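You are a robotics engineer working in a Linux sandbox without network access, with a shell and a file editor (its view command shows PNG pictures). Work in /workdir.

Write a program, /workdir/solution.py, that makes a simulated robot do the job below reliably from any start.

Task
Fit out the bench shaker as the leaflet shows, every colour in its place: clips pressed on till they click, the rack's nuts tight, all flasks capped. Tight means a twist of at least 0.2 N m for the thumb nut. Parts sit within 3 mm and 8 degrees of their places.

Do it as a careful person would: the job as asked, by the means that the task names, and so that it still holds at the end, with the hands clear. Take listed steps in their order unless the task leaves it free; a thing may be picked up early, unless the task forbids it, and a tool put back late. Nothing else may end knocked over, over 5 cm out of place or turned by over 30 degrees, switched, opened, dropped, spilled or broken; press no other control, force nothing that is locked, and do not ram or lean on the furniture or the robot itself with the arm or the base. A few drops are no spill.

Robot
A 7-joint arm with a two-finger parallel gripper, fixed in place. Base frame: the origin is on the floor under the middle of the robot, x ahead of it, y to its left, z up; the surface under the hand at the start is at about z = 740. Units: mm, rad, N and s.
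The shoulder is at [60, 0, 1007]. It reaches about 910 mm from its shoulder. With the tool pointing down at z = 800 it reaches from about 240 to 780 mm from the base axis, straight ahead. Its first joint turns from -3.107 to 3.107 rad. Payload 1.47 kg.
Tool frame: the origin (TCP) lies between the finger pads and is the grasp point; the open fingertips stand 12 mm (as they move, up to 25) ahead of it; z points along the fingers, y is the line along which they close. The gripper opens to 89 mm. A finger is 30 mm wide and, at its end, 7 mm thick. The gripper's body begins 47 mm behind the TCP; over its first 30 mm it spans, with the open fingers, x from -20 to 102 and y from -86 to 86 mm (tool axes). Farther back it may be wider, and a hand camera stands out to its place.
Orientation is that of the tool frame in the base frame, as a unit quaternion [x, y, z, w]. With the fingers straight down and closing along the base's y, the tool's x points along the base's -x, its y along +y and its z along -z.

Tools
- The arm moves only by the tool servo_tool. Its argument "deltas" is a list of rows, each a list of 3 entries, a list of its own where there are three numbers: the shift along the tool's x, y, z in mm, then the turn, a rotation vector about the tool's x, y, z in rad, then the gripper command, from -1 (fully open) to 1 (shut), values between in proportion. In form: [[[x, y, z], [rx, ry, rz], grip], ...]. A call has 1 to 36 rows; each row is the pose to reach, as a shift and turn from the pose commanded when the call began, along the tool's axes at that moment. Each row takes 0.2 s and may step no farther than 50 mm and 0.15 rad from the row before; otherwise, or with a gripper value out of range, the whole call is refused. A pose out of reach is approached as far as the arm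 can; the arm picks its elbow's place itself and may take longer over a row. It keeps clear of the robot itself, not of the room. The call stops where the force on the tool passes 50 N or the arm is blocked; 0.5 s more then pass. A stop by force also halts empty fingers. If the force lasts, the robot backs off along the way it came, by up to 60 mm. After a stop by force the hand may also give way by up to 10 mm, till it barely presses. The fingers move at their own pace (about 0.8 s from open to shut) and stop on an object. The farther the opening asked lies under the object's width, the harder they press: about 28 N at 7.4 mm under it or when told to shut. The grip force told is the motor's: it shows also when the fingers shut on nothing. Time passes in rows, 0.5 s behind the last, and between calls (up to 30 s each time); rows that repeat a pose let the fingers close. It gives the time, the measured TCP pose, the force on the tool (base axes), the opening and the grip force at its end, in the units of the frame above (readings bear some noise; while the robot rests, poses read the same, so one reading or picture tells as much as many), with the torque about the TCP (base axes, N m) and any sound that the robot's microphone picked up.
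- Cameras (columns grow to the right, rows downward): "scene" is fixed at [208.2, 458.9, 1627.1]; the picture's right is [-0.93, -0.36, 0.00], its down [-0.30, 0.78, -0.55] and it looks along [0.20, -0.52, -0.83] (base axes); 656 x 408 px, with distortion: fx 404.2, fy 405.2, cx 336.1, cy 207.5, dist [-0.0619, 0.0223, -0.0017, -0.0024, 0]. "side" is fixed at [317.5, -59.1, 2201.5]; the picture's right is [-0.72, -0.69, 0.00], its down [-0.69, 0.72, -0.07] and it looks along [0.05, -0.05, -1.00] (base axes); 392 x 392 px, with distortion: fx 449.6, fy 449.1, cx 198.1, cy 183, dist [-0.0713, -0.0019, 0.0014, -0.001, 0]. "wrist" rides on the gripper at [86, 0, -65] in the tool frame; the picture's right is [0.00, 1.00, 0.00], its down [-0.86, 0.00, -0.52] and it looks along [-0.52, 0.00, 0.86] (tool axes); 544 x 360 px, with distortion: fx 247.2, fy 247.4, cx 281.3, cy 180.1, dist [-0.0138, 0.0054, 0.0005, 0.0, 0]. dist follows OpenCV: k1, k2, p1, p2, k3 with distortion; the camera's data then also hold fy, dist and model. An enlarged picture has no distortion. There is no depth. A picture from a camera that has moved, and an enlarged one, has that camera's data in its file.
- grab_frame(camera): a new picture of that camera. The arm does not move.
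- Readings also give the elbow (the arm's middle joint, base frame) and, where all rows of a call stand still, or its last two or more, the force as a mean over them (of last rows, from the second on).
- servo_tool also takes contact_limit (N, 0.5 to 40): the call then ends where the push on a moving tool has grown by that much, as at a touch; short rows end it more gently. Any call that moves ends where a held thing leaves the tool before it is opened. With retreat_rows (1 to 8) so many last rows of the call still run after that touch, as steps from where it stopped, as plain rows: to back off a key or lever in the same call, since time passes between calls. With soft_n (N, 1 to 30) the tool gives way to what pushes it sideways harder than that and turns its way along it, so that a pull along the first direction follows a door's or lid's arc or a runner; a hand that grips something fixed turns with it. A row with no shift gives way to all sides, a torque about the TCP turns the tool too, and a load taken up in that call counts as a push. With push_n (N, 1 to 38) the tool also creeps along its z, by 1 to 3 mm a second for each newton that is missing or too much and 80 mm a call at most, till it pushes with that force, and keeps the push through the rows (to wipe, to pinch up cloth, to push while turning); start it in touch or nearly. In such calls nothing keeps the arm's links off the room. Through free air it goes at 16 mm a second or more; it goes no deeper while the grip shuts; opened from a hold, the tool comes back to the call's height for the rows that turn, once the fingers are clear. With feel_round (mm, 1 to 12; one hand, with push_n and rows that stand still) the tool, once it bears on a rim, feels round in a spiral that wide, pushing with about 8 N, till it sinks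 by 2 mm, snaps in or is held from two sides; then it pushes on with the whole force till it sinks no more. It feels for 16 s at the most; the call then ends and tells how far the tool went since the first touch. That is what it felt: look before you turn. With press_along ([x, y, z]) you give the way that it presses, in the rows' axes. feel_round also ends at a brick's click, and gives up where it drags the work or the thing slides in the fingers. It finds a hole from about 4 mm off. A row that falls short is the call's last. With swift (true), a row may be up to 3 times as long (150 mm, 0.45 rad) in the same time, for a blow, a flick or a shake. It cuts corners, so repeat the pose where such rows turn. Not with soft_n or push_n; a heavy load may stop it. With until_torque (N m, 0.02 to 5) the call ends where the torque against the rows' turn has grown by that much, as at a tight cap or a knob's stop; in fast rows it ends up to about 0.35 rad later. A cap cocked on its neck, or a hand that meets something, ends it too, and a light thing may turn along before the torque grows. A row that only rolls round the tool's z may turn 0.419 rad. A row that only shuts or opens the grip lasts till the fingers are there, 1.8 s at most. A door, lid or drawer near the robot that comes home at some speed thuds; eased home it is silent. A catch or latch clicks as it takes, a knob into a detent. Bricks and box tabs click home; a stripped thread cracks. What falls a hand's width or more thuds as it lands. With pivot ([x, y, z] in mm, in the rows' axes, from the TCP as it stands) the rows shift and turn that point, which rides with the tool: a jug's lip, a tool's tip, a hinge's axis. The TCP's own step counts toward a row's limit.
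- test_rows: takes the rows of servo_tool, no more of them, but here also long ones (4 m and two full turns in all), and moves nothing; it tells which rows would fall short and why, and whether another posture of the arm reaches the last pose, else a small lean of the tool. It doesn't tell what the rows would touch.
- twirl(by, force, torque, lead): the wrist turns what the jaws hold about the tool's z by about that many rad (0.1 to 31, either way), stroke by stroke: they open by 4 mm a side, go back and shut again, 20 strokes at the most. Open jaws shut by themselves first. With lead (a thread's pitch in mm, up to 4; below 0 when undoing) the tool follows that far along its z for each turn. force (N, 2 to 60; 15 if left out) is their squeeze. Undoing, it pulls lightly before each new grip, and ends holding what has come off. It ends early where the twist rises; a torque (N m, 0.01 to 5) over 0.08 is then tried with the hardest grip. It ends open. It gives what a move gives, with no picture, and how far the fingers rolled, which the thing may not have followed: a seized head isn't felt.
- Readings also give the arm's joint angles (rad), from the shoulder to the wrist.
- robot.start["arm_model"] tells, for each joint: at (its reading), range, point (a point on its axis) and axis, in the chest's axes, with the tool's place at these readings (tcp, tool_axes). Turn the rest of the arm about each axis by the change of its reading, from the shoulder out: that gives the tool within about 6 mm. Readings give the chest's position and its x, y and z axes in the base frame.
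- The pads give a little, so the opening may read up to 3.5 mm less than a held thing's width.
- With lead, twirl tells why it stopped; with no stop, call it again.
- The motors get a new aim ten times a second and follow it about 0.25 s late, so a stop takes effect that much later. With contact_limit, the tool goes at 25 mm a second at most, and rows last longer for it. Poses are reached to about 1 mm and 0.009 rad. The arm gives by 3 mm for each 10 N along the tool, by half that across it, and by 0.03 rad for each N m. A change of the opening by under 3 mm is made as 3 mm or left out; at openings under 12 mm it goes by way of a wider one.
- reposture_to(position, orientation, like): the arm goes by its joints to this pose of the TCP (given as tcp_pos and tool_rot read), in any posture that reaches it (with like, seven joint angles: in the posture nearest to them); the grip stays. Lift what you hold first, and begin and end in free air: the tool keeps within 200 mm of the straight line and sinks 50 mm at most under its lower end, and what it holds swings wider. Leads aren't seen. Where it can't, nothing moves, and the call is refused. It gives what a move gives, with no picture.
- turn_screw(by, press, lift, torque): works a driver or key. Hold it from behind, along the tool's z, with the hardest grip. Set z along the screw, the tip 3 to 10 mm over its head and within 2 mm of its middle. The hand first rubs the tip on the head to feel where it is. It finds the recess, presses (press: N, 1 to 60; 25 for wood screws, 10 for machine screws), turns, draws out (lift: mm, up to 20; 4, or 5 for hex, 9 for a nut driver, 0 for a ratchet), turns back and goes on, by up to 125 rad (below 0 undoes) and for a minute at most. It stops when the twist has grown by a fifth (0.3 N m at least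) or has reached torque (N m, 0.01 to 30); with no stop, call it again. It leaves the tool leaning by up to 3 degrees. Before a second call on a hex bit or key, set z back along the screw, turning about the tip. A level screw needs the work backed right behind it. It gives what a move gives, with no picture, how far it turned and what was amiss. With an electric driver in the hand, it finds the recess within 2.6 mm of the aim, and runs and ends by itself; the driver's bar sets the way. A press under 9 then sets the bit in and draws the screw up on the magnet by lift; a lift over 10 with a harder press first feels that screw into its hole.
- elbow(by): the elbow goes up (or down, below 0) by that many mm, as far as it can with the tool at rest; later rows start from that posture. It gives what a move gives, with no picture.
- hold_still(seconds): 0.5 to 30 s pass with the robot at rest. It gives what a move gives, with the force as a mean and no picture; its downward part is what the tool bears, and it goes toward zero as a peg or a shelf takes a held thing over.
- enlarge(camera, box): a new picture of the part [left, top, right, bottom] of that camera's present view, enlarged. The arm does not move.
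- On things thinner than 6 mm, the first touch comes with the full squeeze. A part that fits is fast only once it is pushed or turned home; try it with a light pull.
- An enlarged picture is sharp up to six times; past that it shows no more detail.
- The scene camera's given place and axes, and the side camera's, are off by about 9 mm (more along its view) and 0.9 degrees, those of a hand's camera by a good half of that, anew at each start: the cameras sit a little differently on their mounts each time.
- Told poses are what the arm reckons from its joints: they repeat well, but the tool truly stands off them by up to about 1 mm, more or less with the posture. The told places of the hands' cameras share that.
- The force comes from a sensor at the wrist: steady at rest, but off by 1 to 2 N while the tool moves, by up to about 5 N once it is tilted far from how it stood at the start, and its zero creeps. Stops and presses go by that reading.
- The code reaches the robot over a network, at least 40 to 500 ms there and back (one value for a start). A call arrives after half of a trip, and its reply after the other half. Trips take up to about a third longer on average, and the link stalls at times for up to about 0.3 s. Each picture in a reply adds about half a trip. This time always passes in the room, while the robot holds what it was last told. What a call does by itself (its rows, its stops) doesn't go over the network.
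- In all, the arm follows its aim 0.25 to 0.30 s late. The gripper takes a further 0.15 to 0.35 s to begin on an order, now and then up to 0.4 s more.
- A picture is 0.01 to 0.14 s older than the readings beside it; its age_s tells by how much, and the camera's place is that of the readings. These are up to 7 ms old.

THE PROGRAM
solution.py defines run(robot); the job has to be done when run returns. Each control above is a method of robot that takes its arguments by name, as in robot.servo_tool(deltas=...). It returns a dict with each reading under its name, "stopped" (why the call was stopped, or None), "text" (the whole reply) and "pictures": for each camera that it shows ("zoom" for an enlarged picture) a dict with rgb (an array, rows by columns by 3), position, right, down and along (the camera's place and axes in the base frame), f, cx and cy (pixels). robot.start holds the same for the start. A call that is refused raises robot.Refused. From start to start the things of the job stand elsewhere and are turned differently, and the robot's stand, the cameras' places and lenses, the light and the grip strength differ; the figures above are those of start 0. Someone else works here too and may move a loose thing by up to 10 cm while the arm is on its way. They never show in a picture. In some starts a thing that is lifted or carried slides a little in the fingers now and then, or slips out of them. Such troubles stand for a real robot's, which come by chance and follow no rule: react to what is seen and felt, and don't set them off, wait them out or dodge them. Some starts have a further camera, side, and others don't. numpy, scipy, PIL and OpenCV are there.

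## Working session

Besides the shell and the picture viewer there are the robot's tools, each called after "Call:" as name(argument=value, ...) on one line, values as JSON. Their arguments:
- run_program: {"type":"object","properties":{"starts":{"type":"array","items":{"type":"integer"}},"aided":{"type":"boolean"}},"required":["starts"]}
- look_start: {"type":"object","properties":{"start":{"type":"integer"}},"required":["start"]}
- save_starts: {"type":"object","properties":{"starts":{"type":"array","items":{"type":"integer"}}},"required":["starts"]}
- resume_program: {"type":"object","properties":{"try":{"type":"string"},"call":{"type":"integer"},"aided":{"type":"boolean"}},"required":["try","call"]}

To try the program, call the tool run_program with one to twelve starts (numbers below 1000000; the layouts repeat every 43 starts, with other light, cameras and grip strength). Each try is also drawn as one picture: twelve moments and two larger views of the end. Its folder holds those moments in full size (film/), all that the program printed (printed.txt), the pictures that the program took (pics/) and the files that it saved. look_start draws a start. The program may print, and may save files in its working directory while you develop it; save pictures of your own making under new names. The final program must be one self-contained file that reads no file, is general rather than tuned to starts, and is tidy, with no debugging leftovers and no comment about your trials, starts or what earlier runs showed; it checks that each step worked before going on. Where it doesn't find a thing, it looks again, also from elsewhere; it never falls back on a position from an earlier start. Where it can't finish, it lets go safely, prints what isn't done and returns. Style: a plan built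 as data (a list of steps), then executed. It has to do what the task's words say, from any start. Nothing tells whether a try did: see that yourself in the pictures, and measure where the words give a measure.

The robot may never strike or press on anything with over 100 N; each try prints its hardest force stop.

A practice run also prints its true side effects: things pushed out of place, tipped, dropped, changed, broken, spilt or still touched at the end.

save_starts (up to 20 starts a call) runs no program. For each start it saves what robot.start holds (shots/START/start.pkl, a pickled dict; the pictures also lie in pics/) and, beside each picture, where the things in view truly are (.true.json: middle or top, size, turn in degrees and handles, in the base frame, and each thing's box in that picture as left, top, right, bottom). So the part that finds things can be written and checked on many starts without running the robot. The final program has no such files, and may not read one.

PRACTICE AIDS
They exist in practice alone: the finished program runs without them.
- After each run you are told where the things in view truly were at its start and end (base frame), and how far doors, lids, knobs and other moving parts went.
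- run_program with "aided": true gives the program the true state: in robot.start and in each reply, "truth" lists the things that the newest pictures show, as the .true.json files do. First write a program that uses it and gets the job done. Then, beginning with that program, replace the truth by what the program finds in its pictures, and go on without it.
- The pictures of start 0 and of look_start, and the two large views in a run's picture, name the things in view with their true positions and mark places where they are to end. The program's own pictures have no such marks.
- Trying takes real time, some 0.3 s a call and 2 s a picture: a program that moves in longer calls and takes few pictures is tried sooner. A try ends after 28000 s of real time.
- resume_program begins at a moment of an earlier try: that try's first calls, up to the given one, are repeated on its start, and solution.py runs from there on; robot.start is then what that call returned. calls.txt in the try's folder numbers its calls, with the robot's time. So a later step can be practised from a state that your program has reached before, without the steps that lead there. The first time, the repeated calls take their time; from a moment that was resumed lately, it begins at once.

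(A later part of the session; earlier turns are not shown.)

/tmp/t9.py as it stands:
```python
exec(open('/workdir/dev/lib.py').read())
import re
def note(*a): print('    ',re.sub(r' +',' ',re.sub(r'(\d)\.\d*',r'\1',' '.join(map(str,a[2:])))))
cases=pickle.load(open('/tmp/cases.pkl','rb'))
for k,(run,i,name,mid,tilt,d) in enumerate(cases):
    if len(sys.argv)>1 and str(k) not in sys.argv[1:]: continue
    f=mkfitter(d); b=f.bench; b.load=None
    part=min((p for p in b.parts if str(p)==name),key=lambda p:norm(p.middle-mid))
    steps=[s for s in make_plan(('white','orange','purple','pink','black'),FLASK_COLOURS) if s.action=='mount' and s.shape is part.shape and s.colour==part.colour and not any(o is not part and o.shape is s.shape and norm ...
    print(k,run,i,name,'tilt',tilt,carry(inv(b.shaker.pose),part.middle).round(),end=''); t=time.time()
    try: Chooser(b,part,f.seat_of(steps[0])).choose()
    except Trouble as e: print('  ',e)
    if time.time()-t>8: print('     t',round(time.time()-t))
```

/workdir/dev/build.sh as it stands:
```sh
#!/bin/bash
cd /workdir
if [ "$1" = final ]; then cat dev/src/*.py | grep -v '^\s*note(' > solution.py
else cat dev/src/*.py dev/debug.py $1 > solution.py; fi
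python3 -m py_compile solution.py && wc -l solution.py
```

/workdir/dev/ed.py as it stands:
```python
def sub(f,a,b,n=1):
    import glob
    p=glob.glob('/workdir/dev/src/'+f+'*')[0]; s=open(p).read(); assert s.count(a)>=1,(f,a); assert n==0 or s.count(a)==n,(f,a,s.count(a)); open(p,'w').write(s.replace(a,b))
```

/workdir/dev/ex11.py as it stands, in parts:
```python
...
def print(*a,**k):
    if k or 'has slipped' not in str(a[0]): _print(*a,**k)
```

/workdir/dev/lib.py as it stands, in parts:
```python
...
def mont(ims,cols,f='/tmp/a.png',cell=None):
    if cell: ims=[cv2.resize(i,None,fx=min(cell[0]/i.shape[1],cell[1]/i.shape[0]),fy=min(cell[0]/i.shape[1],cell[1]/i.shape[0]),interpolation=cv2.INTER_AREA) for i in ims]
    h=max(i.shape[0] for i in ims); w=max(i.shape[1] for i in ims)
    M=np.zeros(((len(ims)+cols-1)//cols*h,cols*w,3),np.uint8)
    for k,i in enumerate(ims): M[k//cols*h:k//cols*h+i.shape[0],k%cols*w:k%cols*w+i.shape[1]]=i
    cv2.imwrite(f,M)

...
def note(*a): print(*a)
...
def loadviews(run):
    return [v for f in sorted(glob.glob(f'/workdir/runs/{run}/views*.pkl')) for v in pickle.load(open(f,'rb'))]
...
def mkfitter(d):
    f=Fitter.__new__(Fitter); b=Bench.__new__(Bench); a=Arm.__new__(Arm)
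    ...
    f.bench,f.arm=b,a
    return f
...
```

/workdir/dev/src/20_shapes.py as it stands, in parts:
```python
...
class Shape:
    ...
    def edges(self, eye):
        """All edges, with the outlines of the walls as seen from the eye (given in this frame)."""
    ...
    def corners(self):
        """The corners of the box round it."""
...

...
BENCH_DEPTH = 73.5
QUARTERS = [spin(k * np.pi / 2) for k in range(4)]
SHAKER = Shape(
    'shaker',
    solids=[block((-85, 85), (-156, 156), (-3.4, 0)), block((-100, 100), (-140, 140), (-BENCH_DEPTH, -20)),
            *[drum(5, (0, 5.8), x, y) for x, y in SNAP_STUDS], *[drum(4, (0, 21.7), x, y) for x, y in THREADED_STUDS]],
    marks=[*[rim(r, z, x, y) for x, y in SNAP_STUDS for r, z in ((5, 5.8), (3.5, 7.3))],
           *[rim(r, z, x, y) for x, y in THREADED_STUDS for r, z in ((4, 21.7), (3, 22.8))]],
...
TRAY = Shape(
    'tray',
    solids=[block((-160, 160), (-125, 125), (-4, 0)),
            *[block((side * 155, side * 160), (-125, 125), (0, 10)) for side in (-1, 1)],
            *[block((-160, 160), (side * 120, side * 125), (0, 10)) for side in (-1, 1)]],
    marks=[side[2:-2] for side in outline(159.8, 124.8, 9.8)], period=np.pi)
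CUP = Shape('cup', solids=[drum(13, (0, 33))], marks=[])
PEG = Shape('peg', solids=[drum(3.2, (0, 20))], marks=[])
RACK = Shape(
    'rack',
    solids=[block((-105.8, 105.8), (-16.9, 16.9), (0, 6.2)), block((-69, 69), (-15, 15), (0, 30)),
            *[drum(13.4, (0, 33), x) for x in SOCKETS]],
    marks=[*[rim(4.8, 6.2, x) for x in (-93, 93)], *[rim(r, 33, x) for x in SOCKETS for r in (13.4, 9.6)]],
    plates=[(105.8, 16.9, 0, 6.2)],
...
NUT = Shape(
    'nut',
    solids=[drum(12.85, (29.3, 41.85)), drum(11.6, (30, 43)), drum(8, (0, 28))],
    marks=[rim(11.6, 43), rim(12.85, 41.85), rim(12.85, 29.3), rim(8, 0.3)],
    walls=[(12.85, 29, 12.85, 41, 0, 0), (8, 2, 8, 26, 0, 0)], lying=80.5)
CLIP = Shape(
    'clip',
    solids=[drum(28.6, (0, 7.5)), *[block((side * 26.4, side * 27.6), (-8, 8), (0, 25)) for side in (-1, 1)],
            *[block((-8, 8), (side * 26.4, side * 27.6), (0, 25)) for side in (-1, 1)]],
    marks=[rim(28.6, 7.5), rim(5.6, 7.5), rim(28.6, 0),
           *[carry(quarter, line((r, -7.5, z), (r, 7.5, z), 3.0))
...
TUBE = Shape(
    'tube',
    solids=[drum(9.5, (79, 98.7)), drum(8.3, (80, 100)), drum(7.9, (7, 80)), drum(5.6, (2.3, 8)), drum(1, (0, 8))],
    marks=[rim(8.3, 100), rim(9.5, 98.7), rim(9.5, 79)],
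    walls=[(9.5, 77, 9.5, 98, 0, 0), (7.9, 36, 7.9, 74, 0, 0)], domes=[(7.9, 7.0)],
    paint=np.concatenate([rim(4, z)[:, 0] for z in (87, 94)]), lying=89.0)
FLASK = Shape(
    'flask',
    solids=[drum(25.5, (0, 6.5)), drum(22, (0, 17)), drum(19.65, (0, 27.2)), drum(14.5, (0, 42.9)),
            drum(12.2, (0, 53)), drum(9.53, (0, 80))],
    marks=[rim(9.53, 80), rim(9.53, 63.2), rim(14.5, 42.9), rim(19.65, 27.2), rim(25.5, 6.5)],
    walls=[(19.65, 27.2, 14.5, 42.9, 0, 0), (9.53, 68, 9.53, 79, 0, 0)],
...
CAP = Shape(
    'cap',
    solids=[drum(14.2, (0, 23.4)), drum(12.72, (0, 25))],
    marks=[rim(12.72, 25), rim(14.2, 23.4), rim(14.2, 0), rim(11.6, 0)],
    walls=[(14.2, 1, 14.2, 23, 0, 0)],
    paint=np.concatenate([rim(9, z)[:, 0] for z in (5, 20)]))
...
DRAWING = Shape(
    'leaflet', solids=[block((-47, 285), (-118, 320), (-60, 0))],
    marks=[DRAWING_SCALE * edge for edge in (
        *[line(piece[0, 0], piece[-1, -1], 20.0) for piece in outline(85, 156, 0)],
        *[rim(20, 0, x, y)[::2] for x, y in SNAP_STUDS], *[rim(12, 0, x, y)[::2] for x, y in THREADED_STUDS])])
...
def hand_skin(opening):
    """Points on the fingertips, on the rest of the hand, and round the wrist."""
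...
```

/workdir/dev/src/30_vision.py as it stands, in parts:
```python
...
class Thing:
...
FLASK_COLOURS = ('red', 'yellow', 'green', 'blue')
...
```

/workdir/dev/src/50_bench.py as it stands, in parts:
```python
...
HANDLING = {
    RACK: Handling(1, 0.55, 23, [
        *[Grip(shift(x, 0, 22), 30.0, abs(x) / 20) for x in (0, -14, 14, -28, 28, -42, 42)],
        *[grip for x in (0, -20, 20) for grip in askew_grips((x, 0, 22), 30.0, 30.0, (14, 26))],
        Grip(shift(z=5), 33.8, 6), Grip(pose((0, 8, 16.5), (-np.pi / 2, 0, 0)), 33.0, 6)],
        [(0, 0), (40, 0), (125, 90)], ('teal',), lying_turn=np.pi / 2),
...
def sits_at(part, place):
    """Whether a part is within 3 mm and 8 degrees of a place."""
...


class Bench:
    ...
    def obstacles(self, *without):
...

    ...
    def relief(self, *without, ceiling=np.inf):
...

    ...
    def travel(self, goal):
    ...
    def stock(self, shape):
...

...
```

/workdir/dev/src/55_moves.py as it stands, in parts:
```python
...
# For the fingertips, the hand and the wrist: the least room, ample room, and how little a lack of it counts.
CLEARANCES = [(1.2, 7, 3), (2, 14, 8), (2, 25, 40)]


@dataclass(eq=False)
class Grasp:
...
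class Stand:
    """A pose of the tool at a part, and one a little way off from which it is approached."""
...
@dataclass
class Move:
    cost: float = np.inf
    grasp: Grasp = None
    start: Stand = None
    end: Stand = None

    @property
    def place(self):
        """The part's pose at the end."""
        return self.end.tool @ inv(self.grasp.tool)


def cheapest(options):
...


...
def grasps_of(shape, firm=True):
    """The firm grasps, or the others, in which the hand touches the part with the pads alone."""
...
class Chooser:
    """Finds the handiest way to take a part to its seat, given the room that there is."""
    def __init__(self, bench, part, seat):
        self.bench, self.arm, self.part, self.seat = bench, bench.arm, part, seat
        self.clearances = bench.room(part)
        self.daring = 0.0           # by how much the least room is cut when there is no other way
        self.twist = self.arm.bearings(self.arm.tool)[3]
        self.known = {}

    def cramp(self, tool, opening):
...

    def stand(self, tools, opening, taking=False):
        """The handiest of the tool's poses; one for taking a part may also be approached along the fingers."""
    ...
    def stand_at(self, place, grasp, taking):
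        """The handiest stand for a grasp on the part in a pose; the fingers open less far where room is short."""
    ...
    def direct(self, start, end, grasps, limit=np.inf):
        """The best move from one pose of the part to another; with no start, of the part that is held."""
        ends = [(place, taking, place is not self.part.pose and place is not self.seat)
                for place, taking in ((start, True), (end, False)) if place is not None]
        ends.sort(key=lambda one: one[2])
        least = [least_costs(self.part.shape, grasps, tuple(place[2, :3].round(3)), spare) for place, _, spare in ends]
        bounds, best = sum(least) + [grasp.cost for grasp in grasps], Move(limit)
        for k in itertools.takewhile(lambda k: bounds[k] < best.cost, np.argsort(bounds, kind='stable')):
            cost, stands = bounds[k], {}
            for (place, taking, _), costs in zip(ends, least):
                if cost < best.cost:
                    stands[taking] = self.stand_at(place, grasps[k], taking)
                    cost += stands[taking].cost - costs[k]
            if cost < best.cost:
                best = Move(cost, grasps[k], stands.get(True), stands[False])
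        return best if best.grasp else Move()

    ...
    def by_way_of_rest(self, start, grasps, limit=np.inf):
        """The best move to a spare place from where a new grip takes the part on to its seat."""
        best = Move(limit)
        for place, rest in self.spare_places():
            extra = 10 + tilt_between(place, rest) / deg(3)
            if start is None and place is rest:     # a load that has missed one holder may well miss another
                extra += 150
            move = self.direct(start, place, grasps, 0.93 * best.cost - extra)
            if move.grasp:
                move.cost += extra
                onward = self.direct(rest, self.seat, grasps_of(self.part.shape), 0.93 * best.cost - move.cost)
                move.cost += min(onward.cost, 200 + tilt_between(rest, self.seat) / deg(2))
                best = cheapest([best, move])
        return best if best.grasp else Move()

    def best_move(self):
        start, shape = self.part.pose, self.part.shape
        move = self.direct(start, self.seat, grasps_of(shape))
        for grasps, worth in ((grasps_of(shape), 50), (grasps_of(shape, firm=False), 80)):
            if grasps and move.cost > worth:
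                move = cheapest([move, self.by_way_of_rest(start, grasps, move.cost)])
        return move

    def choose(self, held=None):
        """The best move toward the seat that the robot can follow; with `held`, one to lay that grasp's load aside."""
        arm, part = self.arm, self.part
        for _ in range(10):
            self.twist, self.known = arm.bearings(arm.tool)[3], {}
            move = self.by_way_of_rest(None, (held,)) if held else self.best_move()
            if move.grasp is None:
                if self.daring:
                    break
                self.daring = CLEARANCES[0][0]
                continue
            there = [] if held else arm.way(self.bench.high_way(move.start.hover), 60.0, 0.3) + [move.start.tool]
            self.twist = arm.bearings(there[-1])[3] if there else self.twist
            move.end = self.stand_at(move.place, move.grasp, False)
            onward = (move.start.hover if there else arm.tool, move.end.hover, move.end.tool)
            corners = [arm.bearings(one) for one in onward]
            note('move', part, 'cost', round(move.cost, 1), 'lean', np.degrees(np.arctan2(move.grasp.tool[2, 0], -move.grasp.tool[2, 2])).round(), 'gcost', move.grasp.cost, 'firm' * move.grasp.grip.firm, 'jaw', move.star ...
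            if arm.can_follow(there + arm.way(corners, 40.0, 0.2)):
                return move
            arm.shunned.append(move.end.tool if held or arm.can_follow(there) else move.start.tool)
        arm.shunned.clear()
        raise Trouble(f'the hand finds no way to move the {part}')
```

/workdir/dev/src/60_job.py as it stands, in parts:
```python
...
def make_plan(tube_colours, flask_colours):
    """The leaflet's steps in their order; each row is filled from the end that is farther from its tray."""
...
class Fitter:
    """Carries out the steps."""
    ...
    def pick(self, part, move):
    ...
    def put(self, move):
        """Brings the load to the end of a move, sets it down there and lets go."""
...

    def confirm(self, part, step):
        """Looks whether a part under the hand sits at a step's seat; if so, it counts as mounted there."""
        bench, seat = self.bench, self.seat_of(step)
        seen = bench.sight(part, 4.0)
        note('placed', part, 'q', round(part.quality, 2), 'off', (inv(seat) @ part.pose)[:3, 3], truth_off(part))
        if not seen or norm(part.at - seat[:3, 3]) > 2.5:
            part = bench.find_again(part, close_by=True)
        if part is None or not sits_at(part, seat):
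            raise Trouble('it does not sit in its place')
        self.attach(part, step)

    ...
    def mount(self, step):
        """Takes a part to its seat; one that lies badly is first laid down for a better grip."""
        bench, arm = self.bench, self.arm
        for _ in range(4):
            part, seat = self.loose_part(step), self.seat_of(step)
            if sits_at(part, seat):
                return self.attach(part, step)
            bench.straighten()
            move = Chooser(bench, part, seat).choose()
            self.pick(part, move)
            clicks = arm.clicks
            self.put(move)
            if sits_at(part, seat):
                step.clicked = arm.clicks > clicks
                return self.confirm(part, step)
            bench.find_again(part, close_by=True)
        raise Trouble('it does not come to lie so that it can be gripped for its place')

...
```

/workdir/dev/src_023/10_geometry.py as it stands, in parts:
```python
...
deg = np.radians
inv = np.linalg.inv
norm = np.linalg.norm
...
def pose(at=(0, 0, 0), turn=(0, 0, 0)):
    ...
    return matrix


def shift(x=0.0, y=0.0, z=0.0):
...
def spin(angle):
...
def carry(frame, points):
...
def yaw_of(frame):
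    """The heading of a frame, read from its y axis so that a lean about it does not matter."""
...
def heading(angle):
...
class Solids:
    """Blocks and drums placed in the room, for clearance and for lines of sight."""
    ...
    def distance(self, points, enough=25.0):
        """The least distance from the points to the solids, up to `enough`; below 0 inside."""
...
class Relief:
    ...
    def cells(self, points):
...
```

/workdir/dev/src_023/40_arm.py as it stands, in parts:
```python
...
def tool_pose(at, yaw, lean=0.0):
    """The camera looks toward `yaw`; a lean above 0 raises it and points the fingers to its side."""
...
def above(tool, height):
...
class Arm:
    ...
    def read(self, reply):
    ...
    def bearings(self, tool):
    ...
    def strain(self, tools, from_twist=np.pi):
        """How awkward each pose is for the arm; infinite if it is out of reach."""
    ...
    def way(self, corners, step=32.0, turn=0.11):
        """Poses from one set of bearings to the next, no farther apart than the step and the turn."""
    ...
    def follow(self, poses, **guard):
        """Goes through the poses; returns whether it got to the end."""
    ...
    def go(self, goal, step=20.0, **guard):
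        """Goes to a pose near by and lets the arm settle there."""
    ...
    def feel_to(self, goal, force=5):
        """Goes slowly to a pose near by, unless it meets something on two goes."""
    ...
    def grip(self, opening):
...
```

```bash
cd /workdir && python3 - <<'EOF'
exec(open('dev/ed.py').read())
sub('55',"        self.daring = 0.0           # by how much the least room is cut when there is no other way\n",
"        self.daring = 0.0           # by how much the least room is cut\n")
sub('55','''        arm, part = self.arm, self.part
        for _ in range(10):
            self.twist, self.known = arm.bearings(arm.tool)[3], {}
            move = self.by_way_of_rest(None, (held,)) if held else self.best_move()
            if move.grasp is None:
                if self.daring:
                    break
                self.daring = CLEARANCES[0][0]
                continue
''','''        arm, part = self.arm, self.part
        darings = list(DARINGS if arm.shunned else DARINGS[1:])
        for _ in itertools.takewhile(lambda _: darings, range(12)):
            self.daring, self.twist, self.known = darings[0], arm.bearings(arm.tool)[3], {}
            move = self.by_way_of_rest(None, (held,)) if held else self.best_move()
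            if move.grasp is None:
                del darings[0]
                continue
''')
sub('55','''CLEARANCES = [(1.2, 7, 3), (2, 14, 8), (2, 25, 40)]
''','''CLEARANCES = [(1.2, 7, 3), (2, 14, 8), (2, 25, 40)]
# By how much that room is cut: after a grip has failed, as a rule, and when there is no other way.
DARINGS = (-2.0, 0.0, 1.2)
''')
EOF
cat > /tmp/q.py <<'EOF'
exec(open('/workdir/dev/lib.py').read())
V=loadviews('023_start123')
for i,col,sh,seat in ((243,'green',CAP,shift(-42,-39,66.5)),(126,'purple',TUBE,shift(52,0,5.5))):
  f=mkfitter(V[i]); b=f.bench; p=next(x for x in b.stock(sh) if x.colour==col)
  for k in range(4):
    t=time.time(); c=Chooser(b,p,b.shaker.pose@seat); m=c.choose(); print(c.daring,np.round(list(c.clearances(m.start.tool,m.start.opening)),1),round(time.time()-t)); f.arm.shunned.append(m.start.tool)
EOF
python3 /tmp/q.py; ls /tmp/cases.pkl; cat dev/t7.py
```

```text
move green cap cost 82.9 lean 135.0 gcost 9 firm jaw 13 from [123.  -1. -45.   0.] to [220.  -0.  30.   0.] place [ -47.255 -273.249  -50.334] tilt 105.0
0.0 [ 8.8  8.5 25. ] 8
move green cap cost 110.1 lean -125.0 gcost 9 firm jaw 13 from [289.   1.  55.   0.] to [ 40.   0. -20.   0.] place [ -47.255 -273.249  -50.334] tilt 105.0
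-2.0 [ 3.5  4.7 25. ] 6
move green cap cost 327.8 lean 160.0 gcost 6 firm jaw 13 from [121.  -1. -20.   0.] to [121.   0. -20.  -0.] place [ -92.877 -316.438  -45.106] tilt 180.0
-2.0 [ 7.8  8.9 25. ] 3
move green cap cost 337.2 lean -145.0 gcost 6 firm jaw 13 from [302.   1.  35.   0.] to [301.  -0.  35.  -0.] place [ -92.877 -316.438  -45.106] tilt 180.0
-2.0 [ 7.2  6.3 25. ] 3
move purple tube cost 90.7 lean 90.0 gcost 12 firm jaw 6 from [306.   0.   2.   0.] to [304.  -0.   1.   0.] place [ 86.434 357.578 -62.459] tilt 89.0
1.2 [ 3.1  0.9 25. ] 7
move purple tube cost 91.4 lean -90.0 gcost 12 firm jaw 6 from [126.  -0.  -2.   0.] to [124.   0.  -1.  -0.] place [ 86.434 357.578 -62.459] tilt 89.0
1.2 [ 3.1  0.9 25. ] 8
/tmp/cases.pkl
exec(open('/workdir/dev/lib.py').read())
# offline: plan every pick and low way of a recorded layout
run=sys.argv[1]
V=loadviews(run); first=next(i for i,v in enumerate(V) if v['by'].startswith('sight')); f=mkfitter(V[first]); b=f.bench; a=f.arm
parts=b.parts; b.parts=[]
sv=[mkview(v) for v in V[:first] if v['by'].startswith('survey')][:6]
for side,views in ((-1,sv[:3]),(1,sv[3:])): b.find_tray(carry(b.shaker.pose,(-60,side*315,-TRAY_DEPTH)),views)
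for p in parts: b.add(p)
ims=[]
for step in make_plan(TUBE_COLOURS,FLASK_COLOURS):
    if step.action!='mount': continue
    t0=time.time(); part=f.loose_part(step); seat=f.seat_of(step); m=Chooser(b,part,seat).choose(); t1=time.time()
    a.tool=m.start.tool; a.opening=m.grasp.grip.width; b.load=part; b.hold=inv(m.grasp.tool)
    goal=above(m.place@m.grasp.tool,HANDLING[part.shape].entry+12)
    W=b.low_way(goal,12); t2=time.time(); S=Solids(b.obstacles(part))
    cl=[S.distance(carry(w,np.vstack([carry(b.hold,part.shape.skin),*hand_skin(round(a.opening))]))) for w in W]
    P=np.array([carry(inv(b.shaker.pose)@w@b.hold,(0,0,0)) for w in W]); st=norm(np.diff(P,axis=0),axis=1)
    print('    t',round(t1-t0,1),round(t2-t1,1),'rows',len(W),'len',round(st.sum()),'maxstep',st.max().round(1),'minclear',round(min(cl[10:-3]),1),'zmax',P[:,2].max().round())
    rel=b.relief(part); s=np.arange(-450,450,2.); X,Y=np.meshgrid(-np.arange(-150,260,2.),-s,indexing='ij'); H=rel.heights[rel.cells(carry(b.shaker.pose,np.stack([X,Y,0*X],-1)))]
    im=cv2.cvtColor(((H-735)*1.35).clip(0,255).astype(np.uint8),cv2.COLOR_GRAY2BGR)
    for p in P: cv2.circle(im,(int((450-p[1])/2),int((150-p[0])/2)),1,tuple(map(int,cv2.applyColorMap(np.uint8([[np.clip((p[2]+70)*1.4,0,255)]]),cv2.COLORMAP_JET)[0,0])),-1)
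    ims.append(im)
    part.move(seat); b.shaker.riders.append(part); b.load=None; a.tool=above(goal,30); a.opening=40
mont(ims,4)Traceback (most recent call last):
  File "/tmp/q.py", line 6, in <module>
    t=time.time(); c=Chooser(b,p,b.shaker.pose@seat); m=c.choose(); print(c.daring,np.round(list(c.clearances(m.start.tool,m.start.opening)),1),round(time.time()-t)); f.arm.shunned.append(m.start.tool)
                                                        ~~~~~~~~^^
  File "<string>", line 1677, in choose
Trouble: the hand finds no way to move the purple tube
```

```bash
cd /workdir && python3 - <<'EOF'
exec(open('dev/ed.py').read())
sub('55','DARINGS = (-2.0, 0.0, 1.2)','DARINGS = (-1.5, 0.0, 1.2)')
sub('55','''class Move:
    cost''','''class Move:
    """Takes a part from one place to another; with no grasp, by a push."""
    cost''')
sub('55','''        """The best move from one pose of the part to another; with no start, of the part that is held."""''',
'''        """The best move from one pose of the part to another; either end is left out if it is None."""''')
sub('55',"stands.get(True), stands[False])","stands.get(True), stands.get(False))")
sub('55','''    def best_move(self):
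''','''    def free_shifts(self):
        """Yields the shifts over its ground that the part has room for and that keep it off the edges."""
        bench, part = self.bench, self.part
        solids, body = Solids(bench.obstacles(part)), carry(above(part.pose, 3), part.shape.skin)
        least, to_shaker = min(solids.distance(body), 0) - 1, inv(bench.shaker.pose)
        here = carry(to_shaker, part.middle)
        bounds = np.maximum((70, 140, 0) if here[2] > 0 else (170, 430, 0), abs(here) + 1)
        for azimuth in yaw_of(bench.shaker.pose) + deg(np.arange(0, 360, 15)):
            for length in range(5, 121, 5):
                way = length * heading(azimuth)
                if solids.distance(body + way) < least or (abs(carry(to_shaker, part.middle + way)) > bounds).any():
                    break
                if length % 20 == 0:
                    yield way

    def stand_behind(self, way):
        """The handiest stand from which the shut fingers can push the part along a way."""
        part, azimuth = self.part, np.arctan2(way[1], way[0])
        frame, tools = pose(part.middle, (0, 0, azimuth)), []
        rear = carry(inv(frame) @ part.pose, part.shape.skin)[:, 0].min()
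        for quarter, lean, aside in itertools.product(QUARTERS, (0, -20, 20, -40, 40), (0, -6, 6)):
            attitude = quarter @ tool_pose((0, 0, 0), 0, deg(lean))
            x, y, z = carry(attitude, hand_skin(0)[0]).T
            tool = frame @ shift(rear - 5 - x.max(), aside - y.mean(), -3 - z.min()) @ attitude
            if all(self.cramp(pose(share * way) @ tool, 0) < np.inf for share in np.linspace(1, 0, 9)):
                tools += [tool] * bool(self.arm.strain(pose(way) @ tool) < np.inf)
        return Chooser(self.bench, None, None).stand(np.array(tools), 0, taking=True) if tools else Stand()

    def push(self):
        """The best push that takes a hemmed-in part to where the fingers can get round it."""
        best, grasps = Move(), grasps_of(self.part.shape) + grasps_of(self.part.shape, firm=False)
        for way in sorted(self.free_shifts(), key=norm):
            start = self.stand_behind(way)
            cost = start.cost + norm(way) / 10
            if cost < best.cost:
                cost += self.direct(pose(way) @ self.part.pose, None, grasps, best.cost - cost).cost
                best = cheapest([best, Move(cost, None, start, Stand(0, pose(way * (1 + 5 / norm(way))) @ start.tool))])
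        return best

    def best_move(self):
''')
sub('55','''                move = cheapest([move, self.by_way_of_rest(start, grasps, move.cost)])
        return move
''','''                move = cheapest([move, self.by_way_of_rest(start, grasps, move.cost)])
        return move if move.grasp else self.push()
''')
sub('55','''            if move.grasp is None:
                del darings[0]''','''            if move.cost == np.inf:
                del darings[0]''')
sub('55','''            self.twist = arm.bearings(there[-1])[3] if there else self.twist
            move.end = self.stand_at(move.place, move.grasp, False)
''','''            if move.grasp:
                self.twist = arm.bearings(there[-1])[3] if there else self.twist
                move.end = self.stand_at(move.place, move.grasp, False)
''')
s=open('dev/src/55_moves.py').read().split('\n')
i=next(k for k,l in enumerate(s) if l.strip().startswith("note('move'"))
s[i]=s[i]+" if move.grasp else note('push', part, 'cost', round(move.cost, 1), 'daring', self.daring, 'from', np.degrees(corners[0][3:]).round(), (inv(self.bench.shaker.pose) @ move.start.tool)[:3, 3], (inv(self.bench.shaker.pose) @ move.end.tool)[:3, 3])"
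open('dev/src/55_moves.py','w').write('\n'.join(s))
sub('60','''    def confirm(self, part, step):
''','''    def nudge(self, part, move):
        """Pushes a part gently with the shut fingers, and draws back the same way."""
        arm = self.arm
        arm.grip(0)
        self.bench.travel(move.start.hover)
        if arm.feel_to(move.start.tool):
            arm.follow([pose(share * (move.end.tool - move.start.tool)[:3, 3]) @ move.start.tool
                        for share in np.linspace(0, 1, 28)], contact_limit=5)
            part.move(pose((arm.tool - move.start.tool)[:3, 3] * (1, 1, 0)) @ part.pose)
            arm.feel_to(move.start.tool)
        arm.go(move.start.hover, 10.0)
        arm.shunned.clear()

    def confirm(self, part, step):
''')
sub('60','''        """Takes a part to its seat; one that lies badly is first laid down for a better grip."""''',
'''        """Takes a part to its seat; one that lies badly is first pushed free or laid down for a better grip."""''')
sub('60','''            self.pick(part, move)
            clicks = arm.clicks
            self.put(move)
            if sits_at(part, seat):
                step.clicked = arm.clicks > clicks
                return self.confirm(part, step)
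''','''            if move.grasp is None:
                self.nudge(part, move)
            else:
                self.pick(part, move)
                clicks = arm.clicks
                self.put(move)
                if sits_at(part, seat):
                    step.clicked = arm.clicks > clicks
                    return self.confirm(part, step)
''')
EOF
cat > /tmp/q.py <<'EOF'
exec(open('/workdir/dev/lib.py').read())
for run,i,col,sh,seat,n in (('123',243,'green',CAP,shift(-42,-39,66.5),3),('123',126,'purple',TUBE,shift(52,0,5.5),1),('124',244,'green',FLASK,shift(-42,-39,8),1)):
  V=loadviews('023_start'+run)
  f=mkfitter(V[i]); b=f.bench; p=next(x for x in b.stock(sh) if x.colour==col); print(p,carry(inv(b.shaker.pose),p.middle))
  for k in range(n):
    t=time.time(); c=Chooser(b,p,b.shaker.pose@seat)
    try: m=c.choose()
    except Trouble as e: print(e,round(time.time()-t)); break
    print(c.daring,np.round(list(c.clearances(m.start.tool,m.start.opening)),1),round(time.time()-t)); f.arm.shunned.append(m.start.tool)
EOF
python3 /tmp/q.py; timeout 500 python3 dev/t9.py | cut -c1-190
```

```text
green cap [ -11.845 -169.515  -61.155]
move green cap cost 82.9 lean 135.0 gcost 9 firm jaw 13 from [123.  -1. -45.   0.] to [220.  -0.  30.   0.] place [ -47.255 -273.249  -50.334] tilt 105.0
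0.0 [ 8.8  8.5 25. ] 9
move green cap cost 101.6 lean -135.0 gcost 6 firm jaw 13 from [303.   1.  45.   0.] to [ 40.   0. -30.   0.] place [ -47.255 -273.249  -50.334] tilt 105.0
-1.5 [ 5.9  5.5 25. ] 6
move green cap cost 326.6 lean 160.0 gcost 6 firm jaw 13 from [121.  -1. -20.   0.] to [121.   0. -20.  -0.] place [ -92.877 -316.438  -45.106] tilt 180.0
-1.5 [ 7.8  8.9 25. ] 3
purple tube [ -1.529 278.439 -61.11 ]
move purple tube cost 90.7 lean 90.0 gcost 12 firm jaw 6 from [306.   0.   2.   0.] to [304.  -0.   1.   0.] place [ 86.434 357.578 -62.459] tilt 89.0
1.2 [ 3.1  0.9 25. ] 7
green flask [  -1.705 -174.401  -50.508]
0 020_start45 49 nut tilt 100 [ 14. 186. -53.]     cost 45 lean -80 gcost 7 firm jaw 13 from [73 0 20 0] to [91 0 1 0] place [ 5 89 7] tilt 81
1 020_start45 56 nut tilt 80 [  2. 108.  12.]     cost 25 lean 65 gcost 2 firm jaw 13 from [238 1 -15 -0] to [122 -0 65 -0] place [52 93 13] tilt 0
2 020_start45 189 blue flask tilt 95 [  37. -204.  -47.]     cost 64 lean -105 gcost 2 firm jaw 13 from [102 0 -10 -0] to [129 0 -3 -0] place [-118 -323 -43] tilt 102
3 020_start45 204 blue cap tilt 180 [  6. 107.  12.]     cost 89 lean 175 gcost 9 firm jaw 13 from [137 -0 -5 0] to [90 -0 70 0] place [-178 385 -50] tilt 105
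     t 10
4 020_start45 211 blue cap tilt 90 [  5. 387. -55.]     cost 46 lean 100 gcost 4 firm jaw 13 from [159 -0 10 -0] to [277 -0 10 -0] place [-81 366 -56] tilt 90
     t 9
5 020_start45 221 blue cap tilt 89 [-130. -279.  -56.]     cost 25 lean 50 gcost 4 firm jaw 13 from [ 41 -0 -39 0] to [81 -0 50 -0] place [ -42 -117 66] tilt 0
6 020_start45 238 blue cap tilt 180 [-134. -284.  -56.]     cost 62 lean 140 gcost 4 firm jaw 13 from [311 -0 -40 0] to [161 -0 35 0] place [-137 -278 -49] tilt 105
7 020_start45 245 blue cap tilt 90 [-139. -296.  -54.]     cost 29 lean 65 gcost 5 firm jaw 13 from [284 0 -25 -0] to [218 0 65 0] place [ -42 -117 66] tilt 0
8 020_start47 199 yellow flask tilt 78 [-40. -58.  41.]     cost 15 lean 35 gcost 0 firm jaw 13 from [111 0 -43 -0] to [106 -0 35 -0] place [-42 39 8] tilt 0
9 020_start47 234 yellow cap tilt 90 [-17. 229. -55.]     cost 52 lean 50 gcost 7 firm jaw 6 from [252 -14 -40 5] to [274 0 50 0] place [-42 39 66] tilt 0
10 020_start51 39 nut tilt 155 [ 16. 219. -44.]     cost 58 lean 145 gcost 10 firm jaw 13 from [ 76 1 -10 -0] to [64 -0 40 -0] place [ 10 127 23] tilt 105
11 020_start51 46 nut tilt 80 [-29.   7.  12.]     cost 21 lean 45 gcost 4 firm jaw 13 from [ 94 0 -35 -0] to [95 0 45 0] place [52 93 13] tilt 0
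12 020_start51 157 yellow flask tilt 93 [-27.  56.  31.]     cost 93 lean 145 gcost 7 firm jaw 13 from [256 14 52 7] to [232 -0 43 0] place [-198 -254 -44] tilt 102
13 020_start51 164 yellow flask tilt 101 [-153. -253.  -51.]     cost 33 lean 65 gcost 7 firm jaw 13 from [325 -0 -36 0] to [288 0 65 0] place [-42 39 8] tilt 0
14 020_start51 250 red cap tilt 90 [143. 242. -59.]     cost 58 lean -75 gcost 13 jaw 13 from [191 0 15 0] to [224 -0 -0 0] place [-53 276 -55] tilt 90
     t 24
15 020_start55 49 nut tilt 89 [ 29. 105.  13.]     cost 28 lean 40 gcost 7 firm jaw 13 from [330 0 -49 -0] to [144 0 40 0] place [52 93 13] tilt 0
16 020_start55 157 green flask tilt 99 [ -39. -268.  -51.]     cost 39 lean 60 gcost 7 firm jaw 13 from [140 -0 -39 0] to [177 0 60 0] place [-42 -39 8] tilt 0
17 020_start55 215 green cap tilt 90 [ 19. -39.  15.]     cost 67 lean -90 gcost 13 jaw 13 from [205 10 11 1] to [86 0 0 -0] place [ -68 -307 -55] tilt 90
18 020_start57 39 nut tilt 47 [  0. 174. -44.]     cost 34 lean 60 gcost 7 firm jaw 13 from [85 1 13 0] to [94 -0 60 -0] place [52 93 13] tilt 0
19 020_start59 42 nut tilt 25 [  47. -100.   38.]     cost 3 lean -0 gcost 0 firm jaw 13 from [318 -23 10 -2] to [304 0 0 -0] place [ 52 -93 13] tilt 0
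20 020_start59 105 pink tube tilt 82 [-15.   8.  14.]     cost 90 lean -65 gcost 9 firm jaw 6 from [153 14 16 2] to [251 0 -65 -0] place [ 52 -28 5] tilt 0
21 020_start59 134 pink tube tilt 89 [-70. 292. -61.]   the hand finds no way to move the pink tube
22 020_start59 191 green flask tilt 101 [  23. -104.   19.]     cost 67 lean 85 gcost 7 firm jaw 13 from [158 -0 -16 0] to [215 -0 65 -0] place [ 27 -274 -61] tilt 20
23 020_start59 243 yellow cap tilt 90 [ 27. 176. -59.]     cost 74 lean 115 gcost 4 firm jaw 13 from [68 -0 25 -0] to [275 -0 10 -0] place [ 65 344 -49] tilt 105
24 020_start59 265 yellow cap tilt 90 [ 31. 214. -55.]     cost 51 lean 105 gcost 8 firm jaw 13 from [68 0 15 0] to [239 -0 15 -0] place [ -0 382 -55] tilt 90
     t 18
25 020_start60 43 rack tilt 90 [82.  3. 18.]     cost 75 lean 25 gcost 13 firm jaw 13 from [94 0 24 0] to [49 49 23 11] place [12 7 10] tilt 40
26 020_start60 52 rack tilt 92 [ 80. -23.  16.]Traceback (most recent call last):
  File "/tmp/q.py", line 7, in <module>
    try: m=c.choose()
           ~~~~~~~~^^
  File "<string>", line 1712, in choose
  File "<string>", line 825, in bearings
TypeError: 'NoneType' object is not subscriptable
Traceback (most recent call last):
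  File "/workdir/dev/t9.py", line 11, in <module>
    try: Chooser(b,part,f.seat_of(steps[0])).choose()
         ~~~~~~~~~~~~~~~~~~~~~~~~~~~~~~~~~~~~~~~~~~^^
  File "<string>", line 1712, in choose
  File "<string>", line 825, in bearings
TypeError: 'NoneType' object is not subscriptable
```

```bash
cd /workdir && python3 - <<'EOF'
exec(open('dev/ed.py').read())
sub('55','''                best = cheapest([best, Move(cost, None, start, Stand(0, pose(way * (1 + 5 / norm(way))) @ start.tool))])
''','''                end = pose(way * (1 + 5 / norm(way))) @ start.tool
                best = cheapest([best, Move(cost, None, start, Stand(0, end, end))])
''')
EOF
cat > /tmp/q.py <<'EOF'
exec(open('/workdir/dev/lib.py').read())
cases=pickle.load(open('/tmp/cases.pkl','rb')); print(len(cases))
ims=[]
for d,col,sh,seat,n in ((loadviews('023_start123')[126],'purple',TUBE,shift(52,0,5.5),1),(cases[21][5],'pink',TUBE,shift(52,-28,5.5),1),(loadviews('023_start124')[244],'green',FLASK,shift(-42,-39,8),1),(cases[26][5],'teal',RACK,shift(52)@spin(np.pi/2),1)):
    f=mkfitter(d); b=f.bench; b.load=None; p=next(x for x in b.stock(sh) if x.colour==col); S=inv(b.shaker.pose); print(p,carry(S,p.middle),(S@p.pose)[:3,2])
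    t=time.time(); c=Chooser(b,p,b.shaker.pose@seat)
    print([((S[:3,:3]@w)[:2].round().tolist(),round(float(c.stand_behind(w).cost),1)) for w in c.free_shifts()])
    try: m=c.choose()
    except Trouble as e: print(e)
    print(round(time.time()-t))
    rel=b.relief(); s=np.arange(-120,120,.5); X,Y=np.meshgrid(-s,-s,indexing='ij'); H=rel.heights[rel.cells(carry(b.shaker.pose,np.stack([X,Y,0*X],-1)+carry(S,p.middle)))]
    ims.append(cv2.applyColorMap(((H-735)*2.5).clip(0,255).astype(np.uint8),cv2.COLORMAP_TURBO))
mont(ims,4)
EOF
python3 /tmp/q.py
```

```text
67
purple tube [ -1.529 278.439 -61.11 ] [-0.804  0.594  0.029]
[([-5.0, -19.0], inf), ([-0.0, -20.0], inf), ([5.0, -19.0], inf), ([10.0, -17.0], inf), ([20.0, -35.0], inf), ([14.0, -14.0], inf), ([28.0, -28.0], inf), ([42.0, -42.0], inf), ([17.0, -10.0], inf)]
move purple tube cost 90.7 lean 90.0 gcost 12 firm jaw 6 from [306.   0.   2.   0.] to [304.  -0.   1.   0.] place [ 86.434 357.578 -62.459] tilt 89.0
8
pink tube [-70.091 291.857 -60.857] [-0.574  0.818  0.021]
[([-14.0, 14.0], 17.1)]
the hand finds no way to move the pink tube
6
green flask [  -1.705 -174.401  -50.508] [ 0.952  0.016 -0.307]
[([20.0, -0.0], 12.2), ([40.0, -0.0], 12.2), ([60.0, -0.0], 12.2), ([80.0, -0.0], 12.2), ([100.0, -0.0], 12.2), ([120.0, -0.0], 12.2), ([19.0, 5.0], 3.7), ([39.0, 10.0], inf), ([17.0, 10.0], 3.8), ([-17.0, 10.0], 1.0), ([-19.0, 5.0], 2.9), ([-39.0, 10.0], 2.9), ([-20.0, 0.0], 6.4), ([-40.0, 0.0], 6.4), ([-60.0, 0.0], 6.4), ([-80.0, 0.0], 6.4), ([-100.0, 0.0], 6.4), ([-120.0, 0.0], 6.4), ([-19.0, -5.0], inf), ([19.0, -5.0], 17.3)]
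push green flask cost 35.6 daring 0.0 from [108.   0.   0.  -0.] [ -59.57  -180.401  -29.232] [  65.43  -180.401  -29.232]
5
teal rack [ 79.819 -22.963  16.158] [ 0.997 -0.063 -0.034]
[([-0.0, 20.0], 3.2), ([-0.0, 40.0], 3.2), ([-0.0, 60.0], 3.2), ([-0.0, 80.0], 3.2), ([-0.0, 100.0], 3.2), ([-0.0, 120.0], 3.2), ([-5.0, 19.0], 3.2), ([-10.0, 39.0], 3.2), ([-16.0, 58.0], 3.2), ([-21.0, 77.0], 3.2), ([-26.0, 97.0], 3.2), ([-31.0, 116.0], 3.2), ([-10.0, 17.0], 3.2), ([-20.0, 35.0], 3.2), ([-30.0, 52.0], 3.2), ([-40.0, 69.0], 3.2), ([-50.0, 87.0], 3.2), ([-60.0, 104.0], 3.2), ([-14.0, 14.0], 3.6), ([-28.0, 28.0], 3.6), ([-42.0, 42.0], 3.6), ([-57.0, 57.0], 3.6), ([-71.0, 71.0], 3.6), ([-85.0, 85.0], 3.6), ([-17.0, 10.0], 3.3), ([-35.0, 20.0], 3.3), ([-52.0, 30.0], 3.3), ([-69.0, 40.0], 3.3), ([-87.0, 50.0], 3.3), ([-104.0, 60.0], 3.3), ([-19.0, 5.0], 13.7), ([-39.0, 10.0], 13.7), ([-58.0, 16.0], 13.7), ([-77.0, 21.0], 13.7), ([-97.0, 26.0], 13.7), ([-116.0, 31.0], 13.7), ([-20.0, -0.0], inf), ([-40.0, -0.0], inf), ([-60.0, -0.0], inf), ([-80.0, -0.0], inf), ([-100.0, -0.0], inf), ([-120.0, -0.0], inf), ([-19.0, -5.0], inf), ([-39.0, -10.0], inf), ([-58.0, -16.0], inf), ([-77.0, -21.0], inf), ([-97.0, -26.0], inf), ([-116.0, -31.0], inf), ([-17.0, -10.0], inf), ([-35.0, -20.0], inf), ([-52.0, -30.0], inf), ([-69.0, -40.0], inf), ([-87.0, -50.0], inf), ([-104.0, -60.0], inf), ([-14.0, -14.0], inf), ([-28.0, -28.0], inf), ([-42.0, -42.0], inf), ([-57.0, -57.0], inf), ([-71.0, -71.0], inf), ([-85.0, -85.0], inf), ([-10.0, -17.0], inf), ([-20.0, -35.0], inf), ([-30.0, -52.0], inf), ([-40.0, -69.0], inf), ([-50.0, -87.0], inf), ([-60.0, -104.0], inf), ([-5.0, -19.0], inf), ([-10.0, -39.0], inf), ([-16.0, -58.0], inf), ([-21.0, -77.0], inf), ([-26.0, -97.0], inf), ([-31.0, -116.0],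 inf), ([-0.0, -20.0], 13.3), ([-0.0, -40.0], 13.3), ([-0.0, -60.0], 13.3), ([-0.0, -80.0], 13.3), ([-0.0, -100.0], 13.3)]
push teal rack cost 13.9 daring 0.0 from [158.   0.  20.   0.] [121.459 -53.932  41.099] [ 99.808 -41.432  41.099]
30
```

View /tmp/a.png

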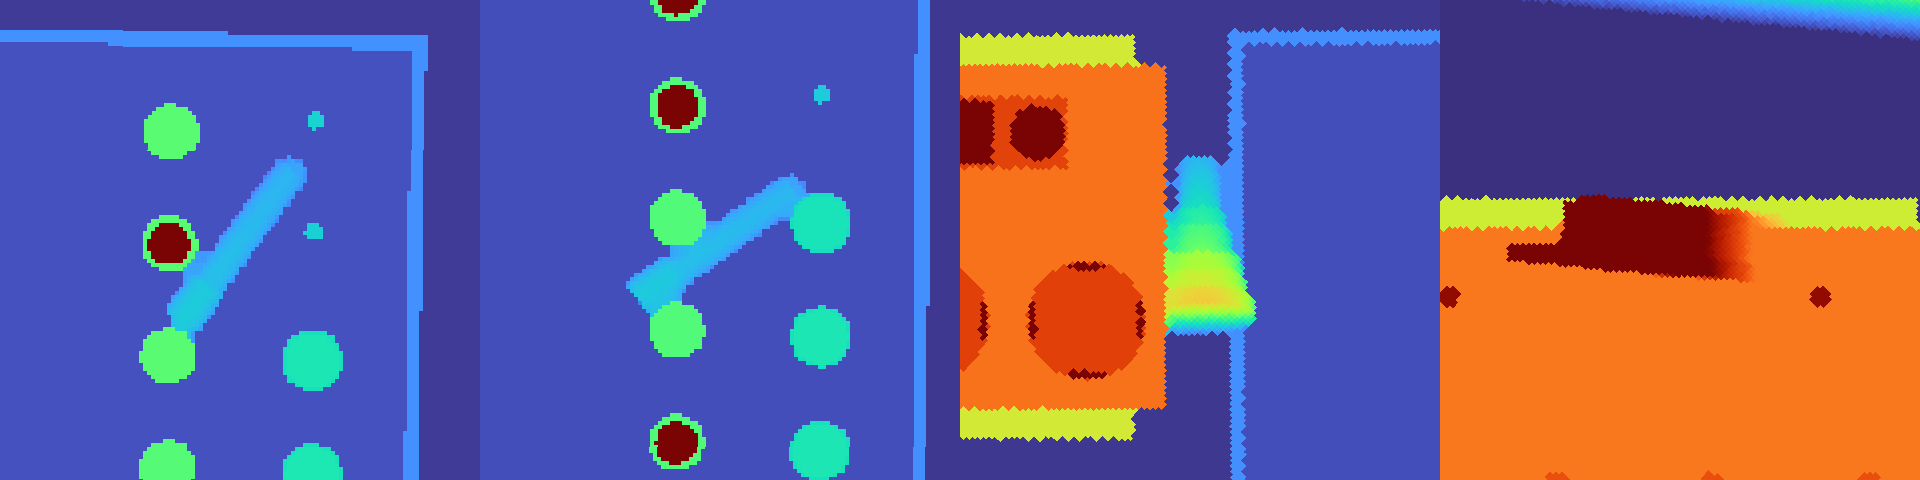

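```bash
cd /workdir && python3 - <<'EOF'
exec(open('dev/ed.py').read())
sub('55','''        for azimuth in yaw_of(bench.shaker.pose) + deg(np.arange(0, 360, 15)):
''','''        lengthwise = np.arctan2(part.pose[1, 2], part.pose[0, 2])
        for azimuth in (lengthwise, lengthwise + np.pi, *(yaw_of(bench.shaker.pose) + deg(np.arange(0, 360, 15)))):
''')
sub('55','''        rear = carry(inv(frame) @ part.pose, part.shape.skin)[:, 0].min()
''','''        body = carry(inv(frame) @ part.pose, part.shape.skin)
        rear = body[abs(body[:, 1]) < 12, 0].min()
''')
sub('55','''        for way in sorted(self.free_shifts(), key=norm):
''','''        if self.direct(self.part.pose, None, grasps).grasp:
            return best
        for way in sorted(self.free_shifts(), key=norm):
''')
sub('55','''            if all(self.cramp(pose(share * way) @ tool, 0) < np.inf for share in np.linspace(1, 0, 9)):
                tools += [tool] * bool(self.arm.strain(pose(way) @ tool) < np.inf)
''','''            cramps = (self.cramp(pose(share * way) @ tool, 0) for share in np.linspace(1, 0, 9))
            if self.arm.strain(pose(way) @ tool) < np.inf and np.inf not in cramps:
                tools.append(tool)
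''')
EOF
sed -i '/c.free_shifts()/d' /tmp/q.py; python3 /tmp/q.py; (timeout 480 python3 dev/t9.py $(seq 27 46) > /tmp/o1 &  timeout 480 python3 dev/t9.py $(seq 47 66) > /tmp/o2; wait); cat /tmp/o1 /tmp/o2 | grep -v " jaw " | cut -c1-190; cat /tmp/o1 /tmp/o2 | wc -l
```

```text
67
purple tube [ -1.529 278.439 -61.11 ] [-0.804  0.594  0.029]
move purple tube cost 90.7 lean 90.0 gcost 12 firm jaw 6 from [306.   0.   2.   0.] to [304.  -0.   1.   0.] place [ 86.434 357.578 -62.459] tilt 89.0
8
pink tube [-70.091 291.857 -60.857] [-0.574  0.818  0.021]
the hand finds no way to move the pink tube
10
green flask [  -1.705 -174.401  -50.508] [ 0.952  0.016 -0.307]
push green flask cost 35.3 daring 0.0 from [109.   0.  -0.   0.] [ -59.412 -181.364  -29.232] [  65.57  -179.279  -29.232]
5
teal rack [ 79.819 -22.963  16.158] [ 0.997 -0.063 -0.034]
push teal rack cost 14.3 daring 0.0 from [144.  -0.  20.   0.] [108.16  -59.788  41.099] [ 90.482 -42.111  41.099]
12
     t 12
34 021_start63 235 green cap tilt 90 [-12. -82.  16.]   the hand finds no way to move the green cap
     t 17
39 021_start64 142 white tube tilt 88 [-42. 258. -61.]     cost 31 daring 0 from [121 -0 20 0] [-74 284 -36] [-52 271 -36]
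     t 10
     t 12
     t 10
62 021_start67 128 pink tube tilt 89 [10. 37. 10.]     cost 23 daring 0 from [273 0 -20 0] [ 9 -27 34] [ 9 57 34]
     t 24
46
```

```bash
cd /workdir && cat > dev/mkresume.py <<'EOF'
# usage: mkresume.py run view "colour shape" ...  -> dev/ex12.py, prints the call to resume from
exec(open('/workdir/dev/lib.py').read())
d=loadviews(sys.argv[1])[int(sys.argv[2])]
T=[(n,c,p.tolist(),r) for n,c,p,_,r in d['things']]
open('/workdir/dev/ex12.py','w').write(f'''
def prepare(self):
    b=self.bench; SH={{s.name:s for s in (SHAKER,RACK,NUT,CLIP,TUBE,FLASK,CAP,DRAWING,TRAY,CUP,PEG)}}; D={T!r}
    T=[Thing(SH[n],np.array(p),c) for n,c,p,r in D]; T[0].riders=[t for t,x in zip(T,D) if x[3]]
    b.shaker,b.drawing,b.parts=T[0],T[1],[t for t in T if t.shape in HANDLING]; b.trays=[t for t in T if t.shape is TRAY]; b.holders=[t for t in T if t.shape in (CUP,PEG)]
    b.top.move(T[0].pose@shift(z=-BENCH_DEPTH)); b.dark_grey=np.array({d['grey'].tolist()}); self.arm.mount_error=np.array({d['err'].tolist()})
    plan=make_plan(('white','orange','purple','pink','black'),FLASK_COLOURS); b.seats=[(s.shape,s.seat) for s in plan if s.action=='mount']
    for s in plan: s.done=not any(str(s).endswith(x) for x in {sys.argv[3:]!r})
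    return [s for s in plan if not s.done]
Fitter.prepare=prepare
''')
print(d['call'],d['by'])
EOF
python3 dev/mkresume.py 023_start124 244 "green flask"; dev/build.sh dev/ex12.py; sed -n 958,964p runs/023_start124/calls.txt | cut -c1-100
```

```text
962 survey/survey_shaker
2147 solution.py
958 2721.8 s servo_tool
959 2721.9 s enlarge
960 2726.2 s servo_tool
961 2727.4 s servo_tool
962 2727.5 s enlarge
963 2730.5 s servo_tool
964 2731.7 s servo_tool
```

Call:
resume_program(try="023_start124", call=962)

```text
start 124: the program ran to its end; ended at 2977 s after 93 calls; force stops 0; side effects: none; picture: runs/024_start124/film.png
truly, at the start (base frame, mm): shaker tube rack middle [185.0, 659.0, 760.0], turned 47.0 degrees; white culture tube middle [276.0, 651.0, 794.0], turned -43.0 degrees; orange culture tube middle [162.0, 528.0, 794.0], turned -43.0 degrees; purple culture tube middle [314.0, 692.0, 794.0], turned -43.0 degrees; pink culture tube middle [238.0, 610.0, 794.0], turned -43.0 degrees; black culture tube middle [200.0, 569.0, 794.0], turned -43.0 degrees; red taped flask middle [812.0, 185.0, 784.0], turned -45.0 degrees; red slip cap middle [212.0, 476.0, 756.0], turned -43.0 degrees; yellow taped flask middle [553.0, 147.0, 784.0], turned -45.0 degrees; yellow slip cap middle [289.0, 560.0, 756.0], turned -43.0 degrees; green taped flask middle [702.0, 295.0, 784.0], turned -45.0 degrees; green slip cap middle [682.0, 166.0, 756.0], turned -45.0 degrees; blue taped flask middle [663.0, 37.0, 784.0], turned -45.0 degrees; blue slip cap middle [251.0, 518.0, 756.0], turned -43.0 degrees; thumb nut middle [333.0, 607.0, 765.0], turned -43.0 degrees; thumb nut middle [371.0, 648.0, 765.0], turned -43.0 degrees
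truly, at the end (base frame, mm): shaker tube rack middle [540.0, 467.0, 830.0], turned -45.0 degrees; white culture tube middle [500.0, 507.0, 869.0], turned 123.0 degrees; orange culture tube middle [520.0, 487.0, 869.0], turned -91.0 degrees; purple culture tube middle [539.0, 467.0, 869.0], turned 60.0 degrees; pink culture tube middle [559.0, 448.0, 869.0], turned -92.0 degrees; black culture tube middle [579.0, 427.0, 869.0], turned -73.0 degrees; red taped flask middle [389.0, 484.0, 862.0], turned -1.0 degrees; red slip cap middle [211.0, 476.0, 756.0], turned -43.0 degrees; yellow taped flask middle [443.0, 429.0, 862.0], turned 147.0 degrees; yellow slip cap middle [289.0, 559.0, 756.0], turned -43.0 degrees; green taped flask middle [499.0, 374.0, 862.0], turned -115.0 degrees; green slip cap middle [685.0, 165.0, 756.0], turned -46.0 degrees; blue taped flask middle [664.0, 35.0, 784.0], turned -46.0 degrees; blue slip cap middle [250.0, 518.0, 756.0], turned -43.0 degrees; thumb nut middle [473.0, 534.0, 840.0], turned -65.0 degrees; thumb nut middle [605.0, 402.0, 840.0], turned -39.0 degrees
the shaker is fitted out
```

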